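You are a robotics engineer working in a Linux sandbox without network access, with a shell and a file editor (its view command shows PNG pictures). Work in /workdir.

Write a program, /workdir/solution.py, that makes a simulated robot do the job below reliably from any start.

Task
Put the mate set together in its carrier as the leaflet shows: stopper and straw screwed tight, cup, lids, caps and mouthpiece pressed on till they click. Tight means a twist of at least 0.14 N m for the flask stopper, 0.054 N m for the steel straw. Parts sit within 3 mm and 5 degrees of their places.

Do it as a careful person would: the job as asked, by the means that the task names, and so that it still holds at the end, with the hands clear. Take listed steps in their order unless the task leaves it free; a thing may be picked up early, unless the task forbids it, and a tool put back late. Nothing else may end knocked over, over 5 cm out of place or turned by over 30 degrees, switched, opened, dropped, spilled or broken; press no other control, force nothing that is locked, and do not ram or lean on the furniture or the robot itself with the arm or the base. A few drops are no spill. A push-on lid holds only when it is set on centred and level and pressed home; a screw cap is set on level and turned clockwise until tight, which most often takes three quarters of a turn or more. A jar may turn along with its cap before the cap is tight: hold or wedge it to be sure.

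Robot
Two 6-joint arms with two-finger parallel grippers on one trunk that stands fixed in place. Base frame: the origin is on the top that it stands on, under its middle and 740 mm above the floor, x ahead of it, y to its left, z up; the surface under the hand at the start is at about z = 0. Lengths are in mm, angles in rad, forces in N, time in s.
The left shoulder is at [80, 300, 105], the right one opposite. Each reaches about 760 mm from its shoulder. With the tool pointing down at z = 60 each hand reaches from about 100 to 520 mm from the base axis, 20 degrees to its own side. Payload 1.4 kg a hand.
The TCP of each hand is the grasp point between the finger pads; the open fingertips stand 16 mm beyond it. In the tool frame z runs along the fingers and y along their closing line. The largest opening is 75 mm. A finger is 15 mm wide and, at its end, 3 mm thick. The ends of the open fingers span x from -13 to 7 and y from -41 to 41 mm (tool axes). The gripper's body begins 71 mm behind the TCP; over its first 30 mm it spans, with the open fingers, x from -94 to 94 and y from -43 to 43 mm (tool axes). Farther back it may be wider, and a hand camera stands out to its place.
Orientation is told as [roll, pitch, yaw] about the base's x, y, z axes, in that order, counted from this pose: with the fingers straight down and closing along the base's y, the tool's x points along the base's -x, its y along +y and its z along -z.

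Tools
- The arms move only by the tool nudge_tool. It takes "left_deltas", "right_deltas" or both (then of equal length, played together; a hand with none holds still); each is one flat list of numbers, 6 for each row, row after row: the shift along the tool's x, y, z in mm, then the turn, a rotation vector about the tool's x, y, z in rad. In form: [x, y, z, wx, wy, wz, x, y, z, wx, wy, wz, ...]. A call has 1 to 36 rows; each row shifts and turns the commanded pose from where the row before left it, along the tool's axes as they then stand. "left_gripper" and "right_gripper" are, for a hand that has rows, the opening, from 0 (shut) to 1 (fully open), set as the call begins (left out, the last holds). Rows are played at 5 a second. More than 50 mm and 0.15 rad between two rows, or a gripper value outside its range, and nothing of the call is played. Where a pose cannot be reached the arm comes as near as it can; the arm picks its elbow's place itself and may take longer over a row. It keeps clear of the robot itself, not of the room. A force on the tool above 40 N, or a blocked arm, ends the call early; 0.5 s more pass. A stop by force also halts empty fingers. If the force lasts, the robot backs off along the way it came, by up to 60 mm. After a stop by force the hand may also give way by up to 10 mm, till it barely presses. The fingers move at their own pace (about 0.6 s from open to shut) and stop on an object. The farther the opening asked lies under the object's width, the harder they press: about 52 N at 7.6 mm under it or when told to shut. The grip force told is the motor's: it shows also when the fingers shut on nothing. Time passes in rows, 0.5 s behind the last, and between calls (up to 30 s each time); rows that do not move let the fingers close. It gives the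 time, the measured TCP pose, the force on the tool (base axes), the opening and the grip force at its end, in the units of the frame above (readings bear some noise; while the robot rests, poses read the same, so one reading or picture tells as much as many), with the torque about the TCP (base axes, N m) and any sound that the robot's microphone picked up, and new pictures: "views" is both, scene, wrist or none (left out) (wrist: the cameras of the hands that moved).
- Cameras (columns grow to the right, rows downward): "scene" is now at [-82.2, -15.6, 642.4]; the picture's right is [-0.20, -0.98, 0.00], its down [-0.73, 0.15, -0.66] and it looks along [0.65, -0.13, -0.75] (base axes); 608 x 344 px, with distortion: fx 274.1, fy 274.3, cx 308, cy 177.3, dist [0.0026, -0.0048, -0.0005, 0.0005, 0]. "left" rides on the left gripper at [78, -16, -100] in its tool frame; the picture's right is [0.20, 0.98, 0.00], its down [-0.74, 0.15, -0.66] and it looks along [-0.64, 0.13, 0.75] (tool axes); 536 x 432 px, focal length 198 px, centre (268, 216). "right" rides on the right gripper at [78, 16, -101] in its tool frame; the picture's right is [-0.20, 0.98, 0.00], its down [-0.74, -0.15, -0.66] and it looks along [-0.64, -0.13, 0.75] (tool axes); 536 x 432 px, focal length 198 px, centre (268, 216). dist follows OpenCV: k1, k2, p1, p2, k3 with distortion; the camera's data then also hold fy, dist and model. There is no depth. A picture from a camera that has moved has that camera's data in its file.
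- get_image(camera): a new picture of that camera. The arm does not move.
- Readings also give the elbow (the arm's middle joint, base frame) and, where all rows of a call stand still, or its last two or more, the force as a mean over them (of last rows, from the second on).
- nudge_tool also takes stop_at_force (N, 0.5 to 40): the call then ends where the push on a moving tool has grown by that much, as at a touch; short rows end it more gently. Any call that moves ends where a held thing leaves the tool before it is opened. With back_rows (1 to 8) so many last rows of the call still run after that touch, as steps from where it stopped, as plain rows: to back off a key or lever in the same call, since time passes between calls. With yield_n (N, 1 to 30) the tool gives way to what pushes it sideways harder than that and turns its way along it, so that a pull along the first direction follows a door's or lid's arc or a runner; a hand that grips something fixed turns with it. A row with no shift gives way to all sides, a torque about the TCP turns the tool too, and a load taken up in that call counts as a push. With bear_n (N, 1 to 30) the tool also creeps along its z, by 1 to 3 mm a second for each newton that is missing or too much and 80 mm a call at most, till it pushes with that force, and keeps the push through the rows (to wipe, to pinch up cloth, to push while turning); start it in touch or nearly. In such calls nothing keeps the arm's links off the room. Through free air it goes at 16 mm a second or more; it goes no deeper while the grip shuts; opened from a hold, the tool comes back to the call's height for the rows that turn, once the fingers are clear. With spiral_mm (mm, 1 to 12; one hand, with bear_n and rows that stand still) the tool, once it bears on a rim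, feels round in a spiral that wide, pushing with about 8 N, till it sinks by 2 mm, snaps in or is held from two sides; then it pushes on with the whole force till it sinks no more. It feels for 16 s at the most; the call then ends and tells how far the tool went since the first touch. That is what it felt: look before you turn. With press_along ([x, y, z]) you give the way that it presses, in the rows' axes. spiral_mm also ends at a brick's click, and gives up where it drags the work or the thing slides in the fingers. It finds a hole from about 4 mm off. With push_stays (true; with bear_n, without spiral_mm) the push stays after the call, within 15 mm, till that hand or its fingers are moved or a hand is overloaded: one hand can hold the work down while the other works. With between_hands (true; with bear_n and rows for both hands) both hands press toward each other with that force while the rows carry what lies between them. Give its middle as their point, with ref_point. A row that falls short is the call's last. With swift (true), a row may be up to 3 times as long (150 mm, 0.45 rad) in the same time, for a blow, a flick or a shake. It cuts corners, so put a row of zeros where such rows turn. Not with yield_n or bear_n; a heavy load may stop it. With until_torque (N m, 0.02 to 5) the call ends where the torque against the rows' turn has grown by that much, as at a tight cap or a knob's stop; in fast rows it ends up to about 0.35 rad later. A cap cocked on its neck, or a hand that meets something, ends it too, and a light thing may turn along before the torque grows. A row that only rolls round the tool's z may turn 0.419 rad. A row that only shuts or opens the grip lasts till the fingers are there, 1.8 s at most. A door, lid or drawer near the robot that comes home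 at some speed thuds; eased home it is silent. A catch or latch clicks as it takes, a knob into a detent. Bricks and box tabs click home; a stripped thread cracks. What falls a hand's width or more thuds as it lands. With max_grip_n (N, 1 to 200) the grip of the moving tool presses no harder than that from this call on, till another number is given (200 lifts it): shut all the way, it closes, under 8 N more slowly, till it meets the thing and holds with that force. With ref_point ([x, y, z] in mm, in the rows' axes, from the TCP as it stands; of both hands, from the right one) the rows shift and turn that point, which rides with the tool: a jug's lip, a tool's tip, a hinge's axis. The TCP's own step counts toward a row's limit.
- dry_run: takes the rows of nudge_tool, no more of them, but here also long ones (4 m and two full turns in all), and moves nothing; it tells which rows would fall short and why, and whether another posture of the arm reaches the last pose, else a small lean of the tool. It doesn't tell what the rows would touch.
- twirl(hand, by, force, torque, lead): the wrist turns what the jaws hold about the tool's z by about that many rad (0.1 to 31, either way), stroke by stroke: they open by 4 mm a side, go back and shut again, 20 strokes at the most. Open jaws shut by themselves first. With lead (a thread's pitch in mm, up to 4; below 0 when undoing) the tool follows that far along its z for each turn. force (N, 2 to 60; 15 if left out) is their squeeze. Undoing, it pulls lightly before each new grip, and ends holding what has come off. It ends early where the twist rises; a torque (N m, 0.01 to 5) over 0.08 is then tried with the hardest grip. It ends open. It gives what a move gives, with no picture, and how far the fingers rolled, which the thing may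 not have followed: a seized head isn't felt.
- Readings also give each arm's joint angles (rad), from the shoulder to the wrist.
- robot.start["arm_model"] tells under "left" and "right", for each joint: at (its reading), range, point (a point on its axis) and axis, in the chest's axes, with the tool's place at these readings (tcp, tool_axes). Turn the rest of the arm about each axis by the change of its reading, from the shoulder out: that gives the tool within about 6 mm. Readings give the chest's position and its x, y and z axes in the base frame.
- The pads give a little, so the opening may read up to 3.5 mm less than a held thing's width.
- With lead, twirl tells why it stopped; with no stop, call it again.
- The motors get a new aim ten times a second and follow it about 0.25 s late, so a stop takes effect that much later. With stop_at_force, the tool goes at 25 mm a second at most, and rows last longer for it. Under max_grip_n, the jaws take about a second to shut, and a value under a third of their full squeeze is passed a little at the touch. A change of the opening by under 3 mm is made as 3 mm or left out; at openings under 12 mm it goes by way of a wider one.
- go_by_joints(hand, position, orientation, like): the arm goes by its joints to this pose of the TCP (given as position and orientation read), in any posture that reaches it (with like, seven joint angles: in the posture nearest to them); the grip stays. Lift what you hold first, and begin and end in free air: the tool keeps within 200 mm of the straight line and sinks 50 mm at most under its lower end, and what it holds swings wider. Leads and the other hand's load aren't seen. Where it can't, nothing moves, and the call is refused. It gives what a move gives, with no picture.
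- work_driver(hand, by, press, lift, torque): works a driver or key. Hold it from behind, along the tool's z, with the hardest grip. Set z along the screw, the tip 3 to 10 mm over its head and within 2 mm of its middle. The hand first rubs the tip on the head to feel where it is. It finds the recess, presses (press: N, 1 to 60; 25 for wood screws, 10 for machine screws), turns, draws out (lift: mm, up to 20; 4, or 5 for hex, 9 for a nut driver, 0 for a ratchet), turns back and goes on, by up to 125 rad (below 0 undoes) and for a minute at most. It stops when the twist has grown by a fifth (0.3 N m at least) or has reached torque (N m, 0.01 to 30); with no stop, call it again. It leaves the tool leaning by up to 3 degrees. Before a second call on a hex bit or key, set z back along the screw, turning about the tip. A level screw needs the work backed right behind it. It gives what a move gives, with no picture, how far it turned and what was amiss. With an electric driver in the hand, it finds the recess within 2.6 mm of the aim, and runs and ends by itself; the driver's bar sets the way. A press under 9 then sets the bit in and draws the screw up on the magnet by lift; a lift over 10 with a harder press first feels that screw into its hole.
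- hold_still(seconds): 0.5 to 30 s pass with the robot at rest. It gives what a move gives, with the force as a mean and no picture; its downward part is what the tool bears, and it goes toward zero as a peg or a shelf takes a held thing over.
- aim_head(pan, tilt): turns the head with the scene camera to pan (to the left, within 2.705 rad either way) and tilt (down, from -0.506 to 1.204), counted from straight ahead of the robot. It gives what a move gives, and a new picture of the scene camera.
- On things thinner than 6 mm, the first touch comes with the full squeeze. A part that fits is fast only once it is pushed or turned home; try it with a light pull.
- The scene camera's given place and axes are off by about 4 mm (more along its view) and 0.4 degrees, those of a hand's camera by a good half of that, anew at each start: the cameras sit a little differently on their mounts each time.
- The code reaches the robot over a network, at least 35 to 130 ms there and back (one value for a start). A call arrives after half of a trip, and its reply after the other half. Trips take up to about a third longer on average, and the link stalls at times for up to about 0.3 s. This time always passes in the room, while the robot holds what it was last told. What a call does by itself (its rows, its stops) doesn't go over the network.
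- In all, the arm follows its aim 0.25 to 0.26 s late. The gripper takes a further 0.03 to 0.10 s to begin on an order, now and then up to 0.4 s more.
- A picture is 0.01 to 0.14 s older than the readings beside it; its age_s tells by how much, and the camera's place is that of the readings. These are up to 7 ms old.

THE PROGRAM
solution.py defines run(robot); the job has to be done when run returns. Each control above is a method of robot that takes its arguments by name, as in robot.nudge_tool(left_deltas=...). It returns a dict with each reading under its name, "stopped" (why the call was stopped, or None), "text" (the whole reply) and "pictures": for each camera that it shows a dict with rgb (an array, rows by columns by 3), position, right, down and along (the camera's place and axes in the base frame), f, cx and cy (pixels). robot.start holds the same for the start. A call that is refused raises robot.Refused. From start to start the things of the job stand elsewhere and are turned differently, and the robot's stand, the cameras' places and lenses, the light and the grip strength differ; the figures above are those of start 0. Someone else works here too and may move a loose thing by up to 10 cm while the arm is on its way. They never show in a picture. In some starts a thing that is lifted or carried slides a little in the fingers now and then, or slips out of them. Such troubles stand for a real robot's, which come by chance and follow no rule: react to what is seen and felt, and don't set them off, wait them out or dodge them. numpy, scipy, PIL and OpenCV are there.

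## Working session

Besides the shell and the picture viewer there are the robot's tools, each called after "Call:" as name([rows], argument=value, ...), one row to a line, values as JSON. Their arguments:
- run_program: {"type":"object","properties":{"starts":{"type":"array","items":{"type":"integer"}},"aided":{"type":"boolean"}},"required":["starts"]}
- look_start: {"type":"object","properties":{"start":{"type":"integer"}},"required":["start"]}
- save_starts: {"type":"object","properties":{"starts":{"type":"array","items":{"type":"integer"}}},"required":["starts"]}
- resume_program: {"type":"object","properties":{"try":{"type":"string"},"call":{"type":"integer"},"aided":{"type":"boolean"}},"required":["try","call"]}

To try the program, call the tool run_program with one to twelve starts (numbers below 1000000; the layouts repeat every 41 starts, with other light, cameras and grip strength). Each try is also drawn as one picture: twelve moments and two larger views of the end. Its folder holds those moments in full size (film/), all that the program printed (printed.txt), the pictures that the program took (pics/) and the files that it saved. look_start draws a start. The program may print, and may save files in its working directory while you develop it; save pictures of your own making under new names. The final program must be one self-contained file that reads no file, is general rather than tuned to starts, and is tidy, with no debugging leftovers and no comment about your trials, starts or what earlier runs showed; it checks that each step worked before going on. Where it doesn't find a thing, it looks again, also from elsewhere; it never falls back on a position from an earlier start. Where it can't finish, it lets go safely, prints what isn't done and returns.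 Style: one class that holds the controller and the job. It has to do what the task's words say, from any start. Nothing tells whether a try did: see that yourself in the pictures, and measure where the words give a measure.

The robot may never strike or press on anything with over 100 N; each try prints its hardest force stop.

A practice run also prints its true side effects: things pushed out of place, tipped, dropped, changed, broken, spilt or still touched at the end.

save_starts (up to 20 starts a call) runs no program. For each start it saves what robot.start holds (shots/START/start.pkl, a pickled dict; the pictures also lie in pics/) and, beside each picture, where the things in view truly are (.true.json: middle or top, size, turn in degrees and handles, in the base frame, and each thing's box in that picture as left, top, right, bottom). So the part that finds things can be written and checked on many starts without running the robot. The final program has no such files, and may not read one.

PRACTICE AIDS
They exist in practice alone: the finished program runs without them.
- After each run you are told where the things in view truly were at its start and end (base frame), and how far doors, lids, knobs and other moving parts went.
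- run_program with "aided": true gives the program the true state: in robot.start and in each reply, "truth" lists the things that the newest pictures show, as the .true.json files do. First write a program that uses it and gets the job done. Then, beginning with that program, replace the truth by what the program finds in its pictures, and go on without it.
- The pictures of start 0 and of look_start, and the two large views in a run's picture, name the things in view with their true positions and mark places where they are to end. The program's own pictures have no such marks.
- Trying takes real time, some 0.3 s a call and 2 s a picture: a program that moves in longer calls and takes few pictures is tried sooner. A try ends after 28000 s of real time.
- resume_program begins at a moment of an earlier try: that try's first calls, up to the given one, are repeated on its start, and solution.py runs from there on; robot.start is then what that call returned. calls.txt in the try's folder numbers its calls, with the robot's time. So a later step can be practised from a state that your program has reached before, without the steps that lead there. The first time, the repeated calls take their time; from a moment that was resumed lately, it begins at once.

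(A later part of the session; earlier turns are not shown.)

View /tmp/m.png

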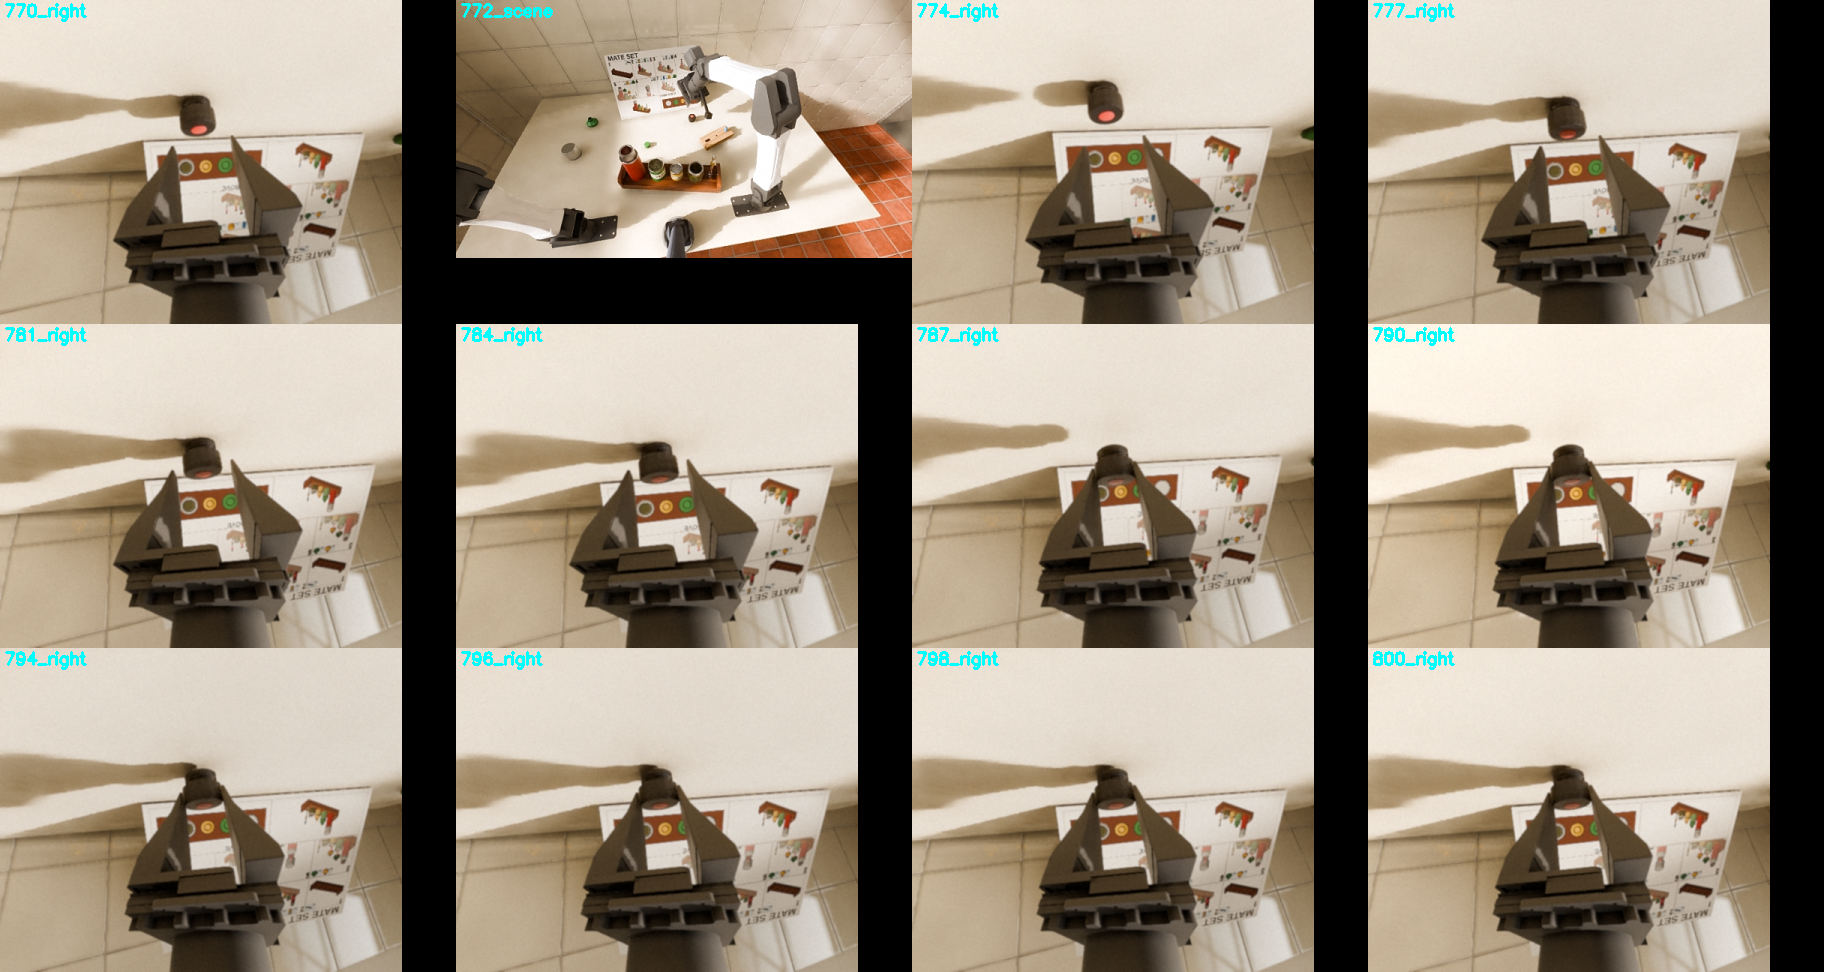

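```bash
cd /workdir && md5sum solution.py job.py && ls runs | tail -5 && cat /tmp/r3.py | head -40 && grep -n "does not show" src/*.py
```

```text
2ba4266ce925783a88b42289c9cf0c05  solution.py
2ba4266ce925783a88b42289c9cf0c05  job.py
053_start619
053_start620
053_start621
053_start622
053_start623
import sys,json; sys.path.insert(0,'/workdir')
from vz import *
from replay import draw
np.set_printoptions(precision=2,suppress=True,linewidth=160)
def load(k,J,raw0):
    j=json.load(open('runs/048_start433/pics/%s.json'%k));cam=k.split('_')[1]
    p=dict(raw0);p.update({a:j[a] for a in ('position','right','down','along')});p['rgb']=cv2.imread('runs/048_start433/pics/%s.png'%k)[:,:,::-1].copy()
    v=new_view(cam,p)
    if cam in HANDS:
        c=v.mount@np.linalg.inv(J.mounts[cam]);q=joint_angles(cam,c);v.mount=J.mounts[cam]
        kept=np.exp(-np.abs(q-J.joints[cam]).max()/0.25);sl=J.slots[cam,'play'];J.mean[sl]*=kept;J.cov[sl,:]*=kept;J.cov[:,sl]*=kept;J.loosen((cam,'play'),PLAY*np.sqrt(1-kept**2));J.joints[cam]=q
    J.pin(v);v.rgb=p['rgb'];return v
if __name__=='__main__':
  f=files('049_start433',701,701)[0];raw0=pickle.load(open(f,'rb'))[1];ims=[]
  for seed in range(3):
    J,_=state(f);J.rng=np.random.default_rng(seed)
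    for k in('742_left','744_left'):
        v=load(k,J,raw0);J.loosen_stack('flask');F=J.observe(v,without='steel cup');print(k,' '.join('%s:%d/%.2f/%.1f'%(n,f.count,f.support,f.surprise)+'!'*int(not f.good) for n,f in F.items()),J.missed)
    if not seed: ims.append(draw(v,list(F.values()),1))
    J.loosen('flask',[2,2,1,.12,.12,0]);F=J.observe(v,J.family('flask'));print('   wide',' '.join('%s:%d/%.2f/%.1f'%(n,f.count,f.support,f.surprise)+'!'*int(not f.good) for n,f in F.items()),J.missed,J.offset('flask',PARTS['flask']))
    ims.append(draw(v,list(F.values()),1))
  mont(ims[:3],'/tmp/m.png',3)
src/60_handling.py:62:            raise RuntimeError(f"the {name} does not show in the fingers")
```

```bash
cd /workdir && cat src/60_handling.py
```

```text
    # ------------------------------------------------------------------------------------------------------ handling

    def look(self, *hands, views=None):
        """Updates the estimate from the hands' cameras; gives, for each thing, the best support that it found."""
        self.views, support = views or self.snap(*hands), {}
        for view in self.views:
            for name, fit in self.observe(view).items():
                support[name] = max(support.get(name, 0), fit.support)
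        return support

    def grasp_frame(self, name, pose):
        """The tool frame, at the yaw and tilt of the pose, that grips a part; the yaw follows one that lies."""
        t, pinch = self.where(name), self.pinch[name]
        turn = wrapped(bearing_of(t[:3, 2]) + pinch.skew - pose[3], np.pi) if lying(t) else 0
        return tool_frame(pinching(pinch, t, pose[3] + turn, pose[4]))

    def reach(self, hand, name, pose):
        """Brings the open fingers down round a part."""
        self.park(OTHER[hand])
        hover = self.raised(hand, pose, self.lift_of(name) + 3)
        self.travel(hand, hover, self.spread_for(name))
        self.loosen_stack(name)
        clear = frame((self.top_over_pinch(name, self.where(name)) + 12) * UP)
        for _ in range(2):
            if self.look(hand).get(name, 1) < SEEN + 0.15 * (not upright(self.where(name))):
                (self.fallen if name in self.strayed else self.missed).add(name)
                self.strayed.add(name)
                raise RuntimeError(f"the {name} is not where it was")
            if self.recheck(self.views):
                raise RuntimeError("a thing was moved")
            self.settle(hand, clear @ self.grasp_frame(name, hover), within=1.2, tries=2)
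        if not self.move(hand, frame(5 * UP) @ self.grasp_frame(name, pose), stride=8):
            raise RuntimeError(f"the {hand} hand was stopped at the {name}")
        self.look(hand)
        self.settle(hand, self.grasp_frame(name, pose), PINCH * UP, within=0.7, tries=3)

    def grips(self, hand, name):
        return -self.pinch[name].give < self.opening[hand] - self.pinch[name].width < 2.5

    def grip(self, name, leg):
        """Closes the fingers on a part, which from then on moves with the hand."""
        hand = leg.hand
        self.reach(hand, name, leg.pick)
        self.look(hand)
        self.set_fingers(hand, 0, max_grip_n=PARTS[name].squeeze)
        if not self.grips(hand, name):
            self.fallen.add(name)
            raise RuntimeError(f"the fingers missed the {name}")
        parent, t = self.things[name].parent, self.where(name)
        depth = {PARTS[name].base: PARTS[name].depth, "holder": STORED_DEPTHS.get(name, 0.0)}.get(parent, 0.0)
        back = resting_place(parent, np.linalg.inv(self.where(parent)) @ t, depth)
        self.way_back = SimpleNamespace(hand=hand, place=leg.pick, goal=back)
        t[:3, 3] -= self.where(hand)[:3, 1] * to_local(self.where(hand), to_world(t, self.pinch[name].point))[1]
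        self.put(name, t, [0.7, 0.7, 1, 0.012, 0.012, 0.05 * (name == "filter")], hand)

    def pick(self, name, leg):
        """Grips a part and lifts it."""
        self.grip(name, leg)
        self.move(leg.hand, frame(LIFT * UP) @ self.where(leg.hand), stride=12)
        if not self.check_load(name, [leg.hand]) and upright(self.where(name)):
            raise RuntimeError(f"the {name} does not show in the fingers")

    def check_load(self, name, cameras):
        """Makes sure that the first of these hands still has a part and sees how it slid; tells whether it shows."""
        hand, local = cameras[0], self.things[name].local
        self.views = self.snap(*cameras)
        if not self.grips(hand, name):
            raise RuntimeError(f"the {name} slipped out of the fingers")
        for view in self.views:
            self.observe(view, without=name)
        fall = self.top_over_pinch(name, self.where(name)) * self.where(hand)[2, :3]
        guesses = [(slip.doubt, frame(PINCH * UP, spin(1, slip.turn)) @ frame(-PINCH * UP - slip.drop * fall) @ local,
                    self.slip_spread(name, slip.slide, slip.swing)) for slip in SLIPS]
        return self.best_guess(name, self.views, guesses) > 0.5

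    def seat_of(self, goal, height=0.0):
        return self.where(goal.base) @ frame(height * UP) @ goal.seat

    def place_of(self, name):
        """The frame of a part when it and all under it sit exactly in their places."""
        return self.place_of(PARTS[name].base) @ PARTS[name].seat if name in PARTS else self.where(name)

    def offset(self, name, goal):
        """How far a part is from a seat, in the axes of the seat's base, and how far it leans from it."""
        t = np.linalg.inv(self.where(goal.base)) @ self.where(name)
        return (t - goal.seat)[:3, 3], np.arccos(min(t[:3, 2] @ goal.seat[:3, 2], 1))

    def askew(self, name):
        return bool(self.offset(name, PARTS[name])[1] > 0.1)

    def carrying_frame(self, name, leg, height):
        """The tool frame, at about the leg's yaw, that holds the part at this height over the leg's goal."""
        t, grip = self.seat_of(leg.goal, height), np.linalg.inv(self.where(name)) @ self.where(leg.hand)
        wanted = t[:3, :3].T @ tool_frame(leg.place)[:3, :3] @ grip[:3, :3].T
        turn = np.arctan2(wanted[1, 0] - wanted[0, 1], wanted[0, 0] + wanted[1, 1])
        return t @ standing(0, 0, np.pi * round(turn / np.pi) if name == "filter" else turn) @ grip

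    def watch(self, name, leg):
        """Brings the free hand's camera to see the mouth of a seat from the side; tells whether it can."""
        hand, target = OTHER[leg.hand], self.seat_of(leg.goal, leg.goal.depth)[:3, 3]
        prisms = (self.obstacles() + self.arm_prisms(leg.hand, margin=30)
                  + self.arm_prisms(leg.hand, self.carrying_frame(name, leg, 0), WIDEST, 30))
        poses, lenses = self.viewpoints(hand, target, prisms, 130, 330, 0.2, 0.8)
        across = unit((self.where(leg.hand) @ MOUNTS[leg.hand])[:3, 3] - target)
        merits = -np.linalg.norm(lenses - target, axis=1) / 120 - np.abs(unit(lenses - target) @ across) ** 2
        solids = self.robot_solids(hand)
        marks = np.r_[target + (SHAPES[name].radius + 2) * CIRCLE, target + [[0, 0, 15], [0, 0, 30]]]
        best = np.argsort(-merits)[:25]
        shown = [1 - self.hidden(solids, lenses[k], marks, [name]).mean() for k in best]
        for k in best[np.argsort(-merits[best] - 3 * np.array(shown))][:3]:
            if self.passes(hand, poses[k]) and self.attempt(self.travel, hand, poses[k], WIDEST):
                return True
        return False

    def line_up(self, name, leg, cameras):
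        """Brings the held part to just above its goal, centred and level."""
        hand, depth = leg.hand, leg.goal.depth
        entry = self.entry_of(name, leg.goal) - 8
        for height in [entry] + [depth + 3.5] * 4:
            foot = to_local(self.where(hand), self.where(name)[:3, 3])
            self.settle(hand, self.carrying_frame(name, leg, height), foot, 0.45 if depth else 2)
            shown = self.check_load(name, cameras)
            place, lean = self.offset(name, leg.goal)
            if shown and np.linalg.norm(place[:2]) < (0.55 if depth else 3) and lean < 1.2 * DEG and height < depth + 8:
                break

    def lower(self, name, leg):
        """Lowers the held part straight down till it rests on something, and bears on it lightly."""
        hand, goal, top = leg.hand, leg.goal, self.where(leg.hand)
        self.lag[hand] += joint_angles(hand, self.aim[hand]) - joint_angles(hand, self.command_for(hand, top))
        start, end = self.offset(name, goal)[0][2], goal.rest - (2 if goal.depth else 12)
        for height in np.linspace(start, end, int((start - end) / 6) + 2)[1:]:
            self.move(hand, frame((height - start) * UP) @ top, stride=2.5)
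            if not self.grips(hand, name):
                raise RuntimeError(f"the {name} slipped out of the fingers")
            if self.offset(name, goal)[0][2] > height + 4.5:
                break
        self.move(hand, frame((self.offset(name, goal)[0][2] - start) * UP) @ top, push=3, stride=4)

    def deliver(self, name, leg):
        """Carries the held part to its goal and lowers it till it rests there; gives the cameras that see it."""
        hand, goal, cameras = leg.hand, leg.goal, [leg.hand]
        self.park(OTHER[hand])
        hovers = frame(np.arange(0, 21, 5)[:, None] * UP) @ self.carrying_frame(name, leg, self.entry_of(name, goal))
        room = self.room(hand, hovers, self.opening[hand], self.obstacles(hand), self.present_load(hand), 28)
        self.travel(hand, pose_of(hovers[np.argmax(room)]))
        for attempt in range(6):
            if goal.depth and self.watch(name, leg):
                cameras = [hand, OTHER[hand]]
            self.loosen_stack(goal.base)
            self.check_load(name, cameras)
            if self.recheck(self.views):
                raise RuntimeError("a thing was moved")
            if name == "filter" and attempt:
                self.orient(name, self.views)
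            prisms = self.obstacles(without=[goal.base])
            if self.room(hand, self.carrying_frame(name, leg, 8), self.pinch[name].width, prisms) < 0:
                raise self.cramped(f"no room for the hand with the {name}")
            self.line_up(name, leg, cameras)
            self.lower(name, leg)
            if not goal.depth:
                return cameras
            self.loosen_stack(goal.base)
            self.check_load(name, cameras)
            if self.offset(name, goal)[0][2] < goal.rest + min(0.6 * (goal.depth - goal.rest), 5):
                return cameras
            self.draw_back(name, leg)
        raise RuntimeError(f"the {name} does not go into its place")

    def draw_back(self, name, leg):
        """Lifts the held part off a goal that did not take it; it may have swung in the fingers."""
        self.move(leg.hand, self.carrying_frame(name, leg, self.entry_of(name, leg.goal)), stride=8)
        self.loosen(name, self.slip_spread(name, 1, 0.04))

    def let_go(self, hand, name, base, t=None):
        """Opens the fingers round a part, which from then on moves with the base, and draws the hand up."""
        t = self.where(name) if t is None else t
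        self.put(name, t, [0.8, 0.8, 1.5, 0.02, 0.02, 0.05 * (name == "filter")], base)
        self.lag[hand] = np.zeros(6)
        self.move(hand, self.where(hand))
        self.loosen_stack(base)
        self.set_fingers(hand, self.spread_for(name))
        self.rise(hand, self.lift_of(name))

    def set_down(self, name, leg):
        """Stands the held part at a goal where it stays loose."""
        cameras = self.deliver(name, leg)
        self.let_go(leg.hand, name, leg.goal.base)
        if leg.goal.base is None and leg.goal.seat[2, 2] < 0.999:
            self.fallen.add(name)
        self.look(*cameras)

    def press(self, name, leg, cameras=None):
        """Presses the held part home, harder and harder till it clicks, and once more.

        A hand that is too weak there leaves the part on its seat.
        """
        hand, goal = leg.hand, leg.goal
        self.sounds.clear()
        for _ in range(3):
            cameras = cameras or self.deliver(name, leg)
            most = np.clip(self.strength(hand, self.carrying_frame(name, leg, 0)), 6, FIRMEST)
            for push in np.linspace(6, most, int(most / 3)):
                clicked = "snap" in self.sounds
                aim = self.carrying_frame(name, leg, max(self.offset(name, goal)[0][2] - 1.5, 0))
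                if not self.move(hand, aim, push=push, stride=6) or clicked:
                    break
            self.move(hand, self.carrying_frame(name, leg, 0), stride=8)
            if "snap" in self.sounds:
                self.fastened.add(name)
            if name in self.fastened or push < FIRMEST:
                self.let_go(hand, name, goal.base, self.seat_of(goal) if name in self.fastened else None)
                self.look(*cameras)
                return
            self.draw_back(name, leg)
            cameras = None
        raise RuntimeError(f"the {name} does not click")

    def press_anew(self, name):
        """Presses home a part that rests on its seat, with the strongest grip."""
        hand, pose = self.best_grip(name)
        leg = SimpleNamespace(hand=hand, pick=pose, place=pose, goal=PARTS[name])
        self.grip(name, leg)
        self.press(name, leg, [hand])
        if name not in self.fastened:
            raise RuntimeError(f"the {name} does not click")

    def straighten(self, name):
        """Makes sure that a part stands upright in the carrier; if it leans, stands it up by the top of its stack."""
        top = best_of((outline_of(member, self.where(member))[:, 2].max(), member)
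                      for member in self.family(name) if member not in self.left)[1]
        pinch = self.pinch[top]
        for _ in range(5):
            self.loosen_stack(name)
            middle = (self.where(name)[:3, 3] + 2 * to_world(self.where(top), pinch.point)) / 3
            self.recheck(self.look_around(name, middle, 2)[-1:])
            if np.linalg.norm(to_world(self.where(top) - self.place_of(top), pinch.point)[:2]) < 3.5:
                return
            hand, pose = self.best_grip(top)
            self.reach(hand, top, pose)
            self.set_fingers(hand, 0, max_grip_n=PARTS[top].squeeze)
            self.move(hand, tool_frame(pinching(pinch, self.place_of(top), *pose[3:])), stride=2, rest=3)
            self.put(name, self.place_of(name), [0.5, 0.5, 0.3, 0.02, 0.02, 0.05 * (name == "filter")], "carrier")
            self.set_fingers(hand, self.spread_for(top))
            self.rise(hand, self.lift_of(top))
        raise RuntimeError(f"the {name} leans")

    def stroke(self, hand, axis, start, turn, push, **options):
        """Turns the tool clockwise from the frame start about the z axis of a frame, pushing down.

        Gives its last frame, or None if it was stopped by the twist.
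        """
        share = np.linspace(0, 1, int(abs(turn) / 0.11) + 3)[1:]
        aims = axis @ frame(np.zeros((len(share), 3)), spin(2, -turn * share)) @ np.linalg.inv(axis) @ start
        if self.command(hand, self.command_for(hand, aims, push), **options):
            return aims[-1]
        if "until_torque" not in options:
            raise RuntimeError(f"the {hand} hand was stopped in a turn")
        return None

    def swing(self, hand, name, pose, **options):
        """Swings the open fingers round a part to the yaw of the pose."""
        turn = wrapped(pose_of(self.where(hand))[3] - pose[3])
        start = self.grasp_frame(name, pose + [0, 0, 0, turn, 0])
        return self.stroke(hand, self.where(name), start, turn, 0, **options)

    def start_thread(self, name, leg):
        """Sets the held part into its thread and turns it as far as the hand can."""
        hand = leg.hand
        cameras = self.deliver(name, leg)
        axis, start = self.seat_of(leg.goal), self.carrying_frame(name, leg, leg.goal.rest)
        turns = np.arange(1, 13) * 0.1
        arc = axis @ frame(np.zeros((len(turns), 3)), spin(2, -turns)) @ np.linalg.inv(axis) @ start
        prisms = self.obstacles(hand, without=[leg.goal.base])
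        free = np.minimum(*(self.room(hand, frame(z * UP) @ arc, self.spread_for(name), prisms)
                            for z in (0, self.lift_of(name)))) > 3
        turn = 0.1 * np.cumprod(free).sum()
        if turn:
            self.move(hand, self.stroke(hand, axis, start, turn, 3))
        self.fastened.add(name)
        self.let_go(hand, name, leg.goal.base, self.seat_of(leg.goal, self.offset(name, leg.goal)[0][2]))
        self.look(*cameras)

    def hold(self, hand, name, pose):
        """Grips a thing from the side, at the height, yaw and tilt of the pose."""
        self.travel(hand, pose_of(tool_frame(pose) @ frame(-55 * UP)), WIDEST)
        self.look(hand)
        t = self.where(name)
        t = tool_frame(np.r_[to_world(t, [0, 0, pose[2] - t[2, 3]]), pose[3:]])
        self.settle(hand, t @ frame(-50 * UP), within=1.0, tries=2)
        self.move(hand, t, stride=10)
        self.set_fingers(hand, 0, max_grip_n=45)
        return t

    def screw(self, name):
        """Turns a part that stands in its thread till it is tight; the other hand holds the flask if it can reach."""
        part, sweep = PARTS[name], self.best_sweep(name)
        hand = sweep.hand
        self.reach(hand, name, sweep.entry)
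        holding = None if sweep.hold is None else self.hold(OTHER[hand], part.base, sweep.hold)
        try:
            self.tighten(name, sweep, wedged=part.base == "flask" and holding is None)
        finally:
            if holding is not None:
                self.set_fingers(OTHER[hand], WIDEST)
                self.move(OTHER[hand], holding @ frame(-55 * UP), stride=12)
        self.swing(hand, name, sweep.entry)
        self.rise(hand, self.lift_of(name))
        self.loosen_stack(name)
        self.look(hand)

    def tighten(self, name, sweep, wedged):
        """Turns a part stroke by stroke till a twist well over what it must be has stopped three strokes of four.

        A wedged base is pressed onto its floor and turns along before such a stop, so there the part is turned till
        its twist has been felt, and for more than a full turn after it is seen to be down.  The straw is kept upright.
        """
        part, hand, twists, lefts, stops = PARTS[name], sweep.hand, [], [], []
        self.swing(hand, name, sweep.start)
        self.swing(hand, name, sweep.start - [0, 0, 0, sweep.turn, 0], rest=4)
        idle = self.reading[hand + "_wrist_torque"][2]
        for count in range(int(40 / sweep.turn)):
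            self.swing(hand, name, sweep.start)
            if count % 3 == 2 or name == "straw":
                self.loosen(name, [0, 0, 0.6, 0, 0, 0])
                self.loosen_stack(name)
                self.look(hand)
            lefts.append(self.offset(name, part)[0][2])
            if abs((self.where(hand) - self.grasp_frame(name, sweep.start))[2, 3]) > 2.5:
                self.settle(hand, self.grasp_frame(name, sweep.start), PINCH * UP, within=1.5)
            self.move(hand, self.grasp_frame(name, sweep.start), opening=0, max_grip_n=part.squeeze, rest=5)
            if not self.grips(hand, name):
                raise RuntimeError(f"the fingers missed the {name}")
            if name == "straw":
                self.put("filter", self.place_of("filter"), [0.3, 0.3, 0.3, 0, 0, 0.05], "carrier")
            axis, near = self.seat_of(part, lefts[-1]), lefts[-1] < 2
            start = tool_frame(pinching(part.pinch, axis, *sweep.start[3:]))
            if wedged:
                end = self.stroke(hand, axis, start, sweep.turn, sweep.push if near else 8, rest=2)
            else:
                end = self.stroke(hand, axis, start, sweep.turn, 3, rest=4, until_torque=2.2 * part.twist)
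            twists.append(near * (2 * part.twist if end is None else self.reading[hand + "_wrist_torque"][2] - idle))
            stops.append(near and end is None)
            if end is not None:
                self.move(hand, end, stride=10)
            self.set_fingers(hand, self.spread_for(name))
            self.things[name].local[2, 3] -= np.clip(lefts[-1], 0, part.pitch * sweep.turn / (2 * np.pi))
            overturned = np.sum(np.less(lefts, 1)) * sweep.turn > 7
            if sum(stops[-4:]) > 2 or (wedged and overturned and max(twists) > part.twist):
                return
        if wedged or np.mean(twists[-4:]) < part.twist:
            raise RuntimeError(f"the {name} does not get tight")
```

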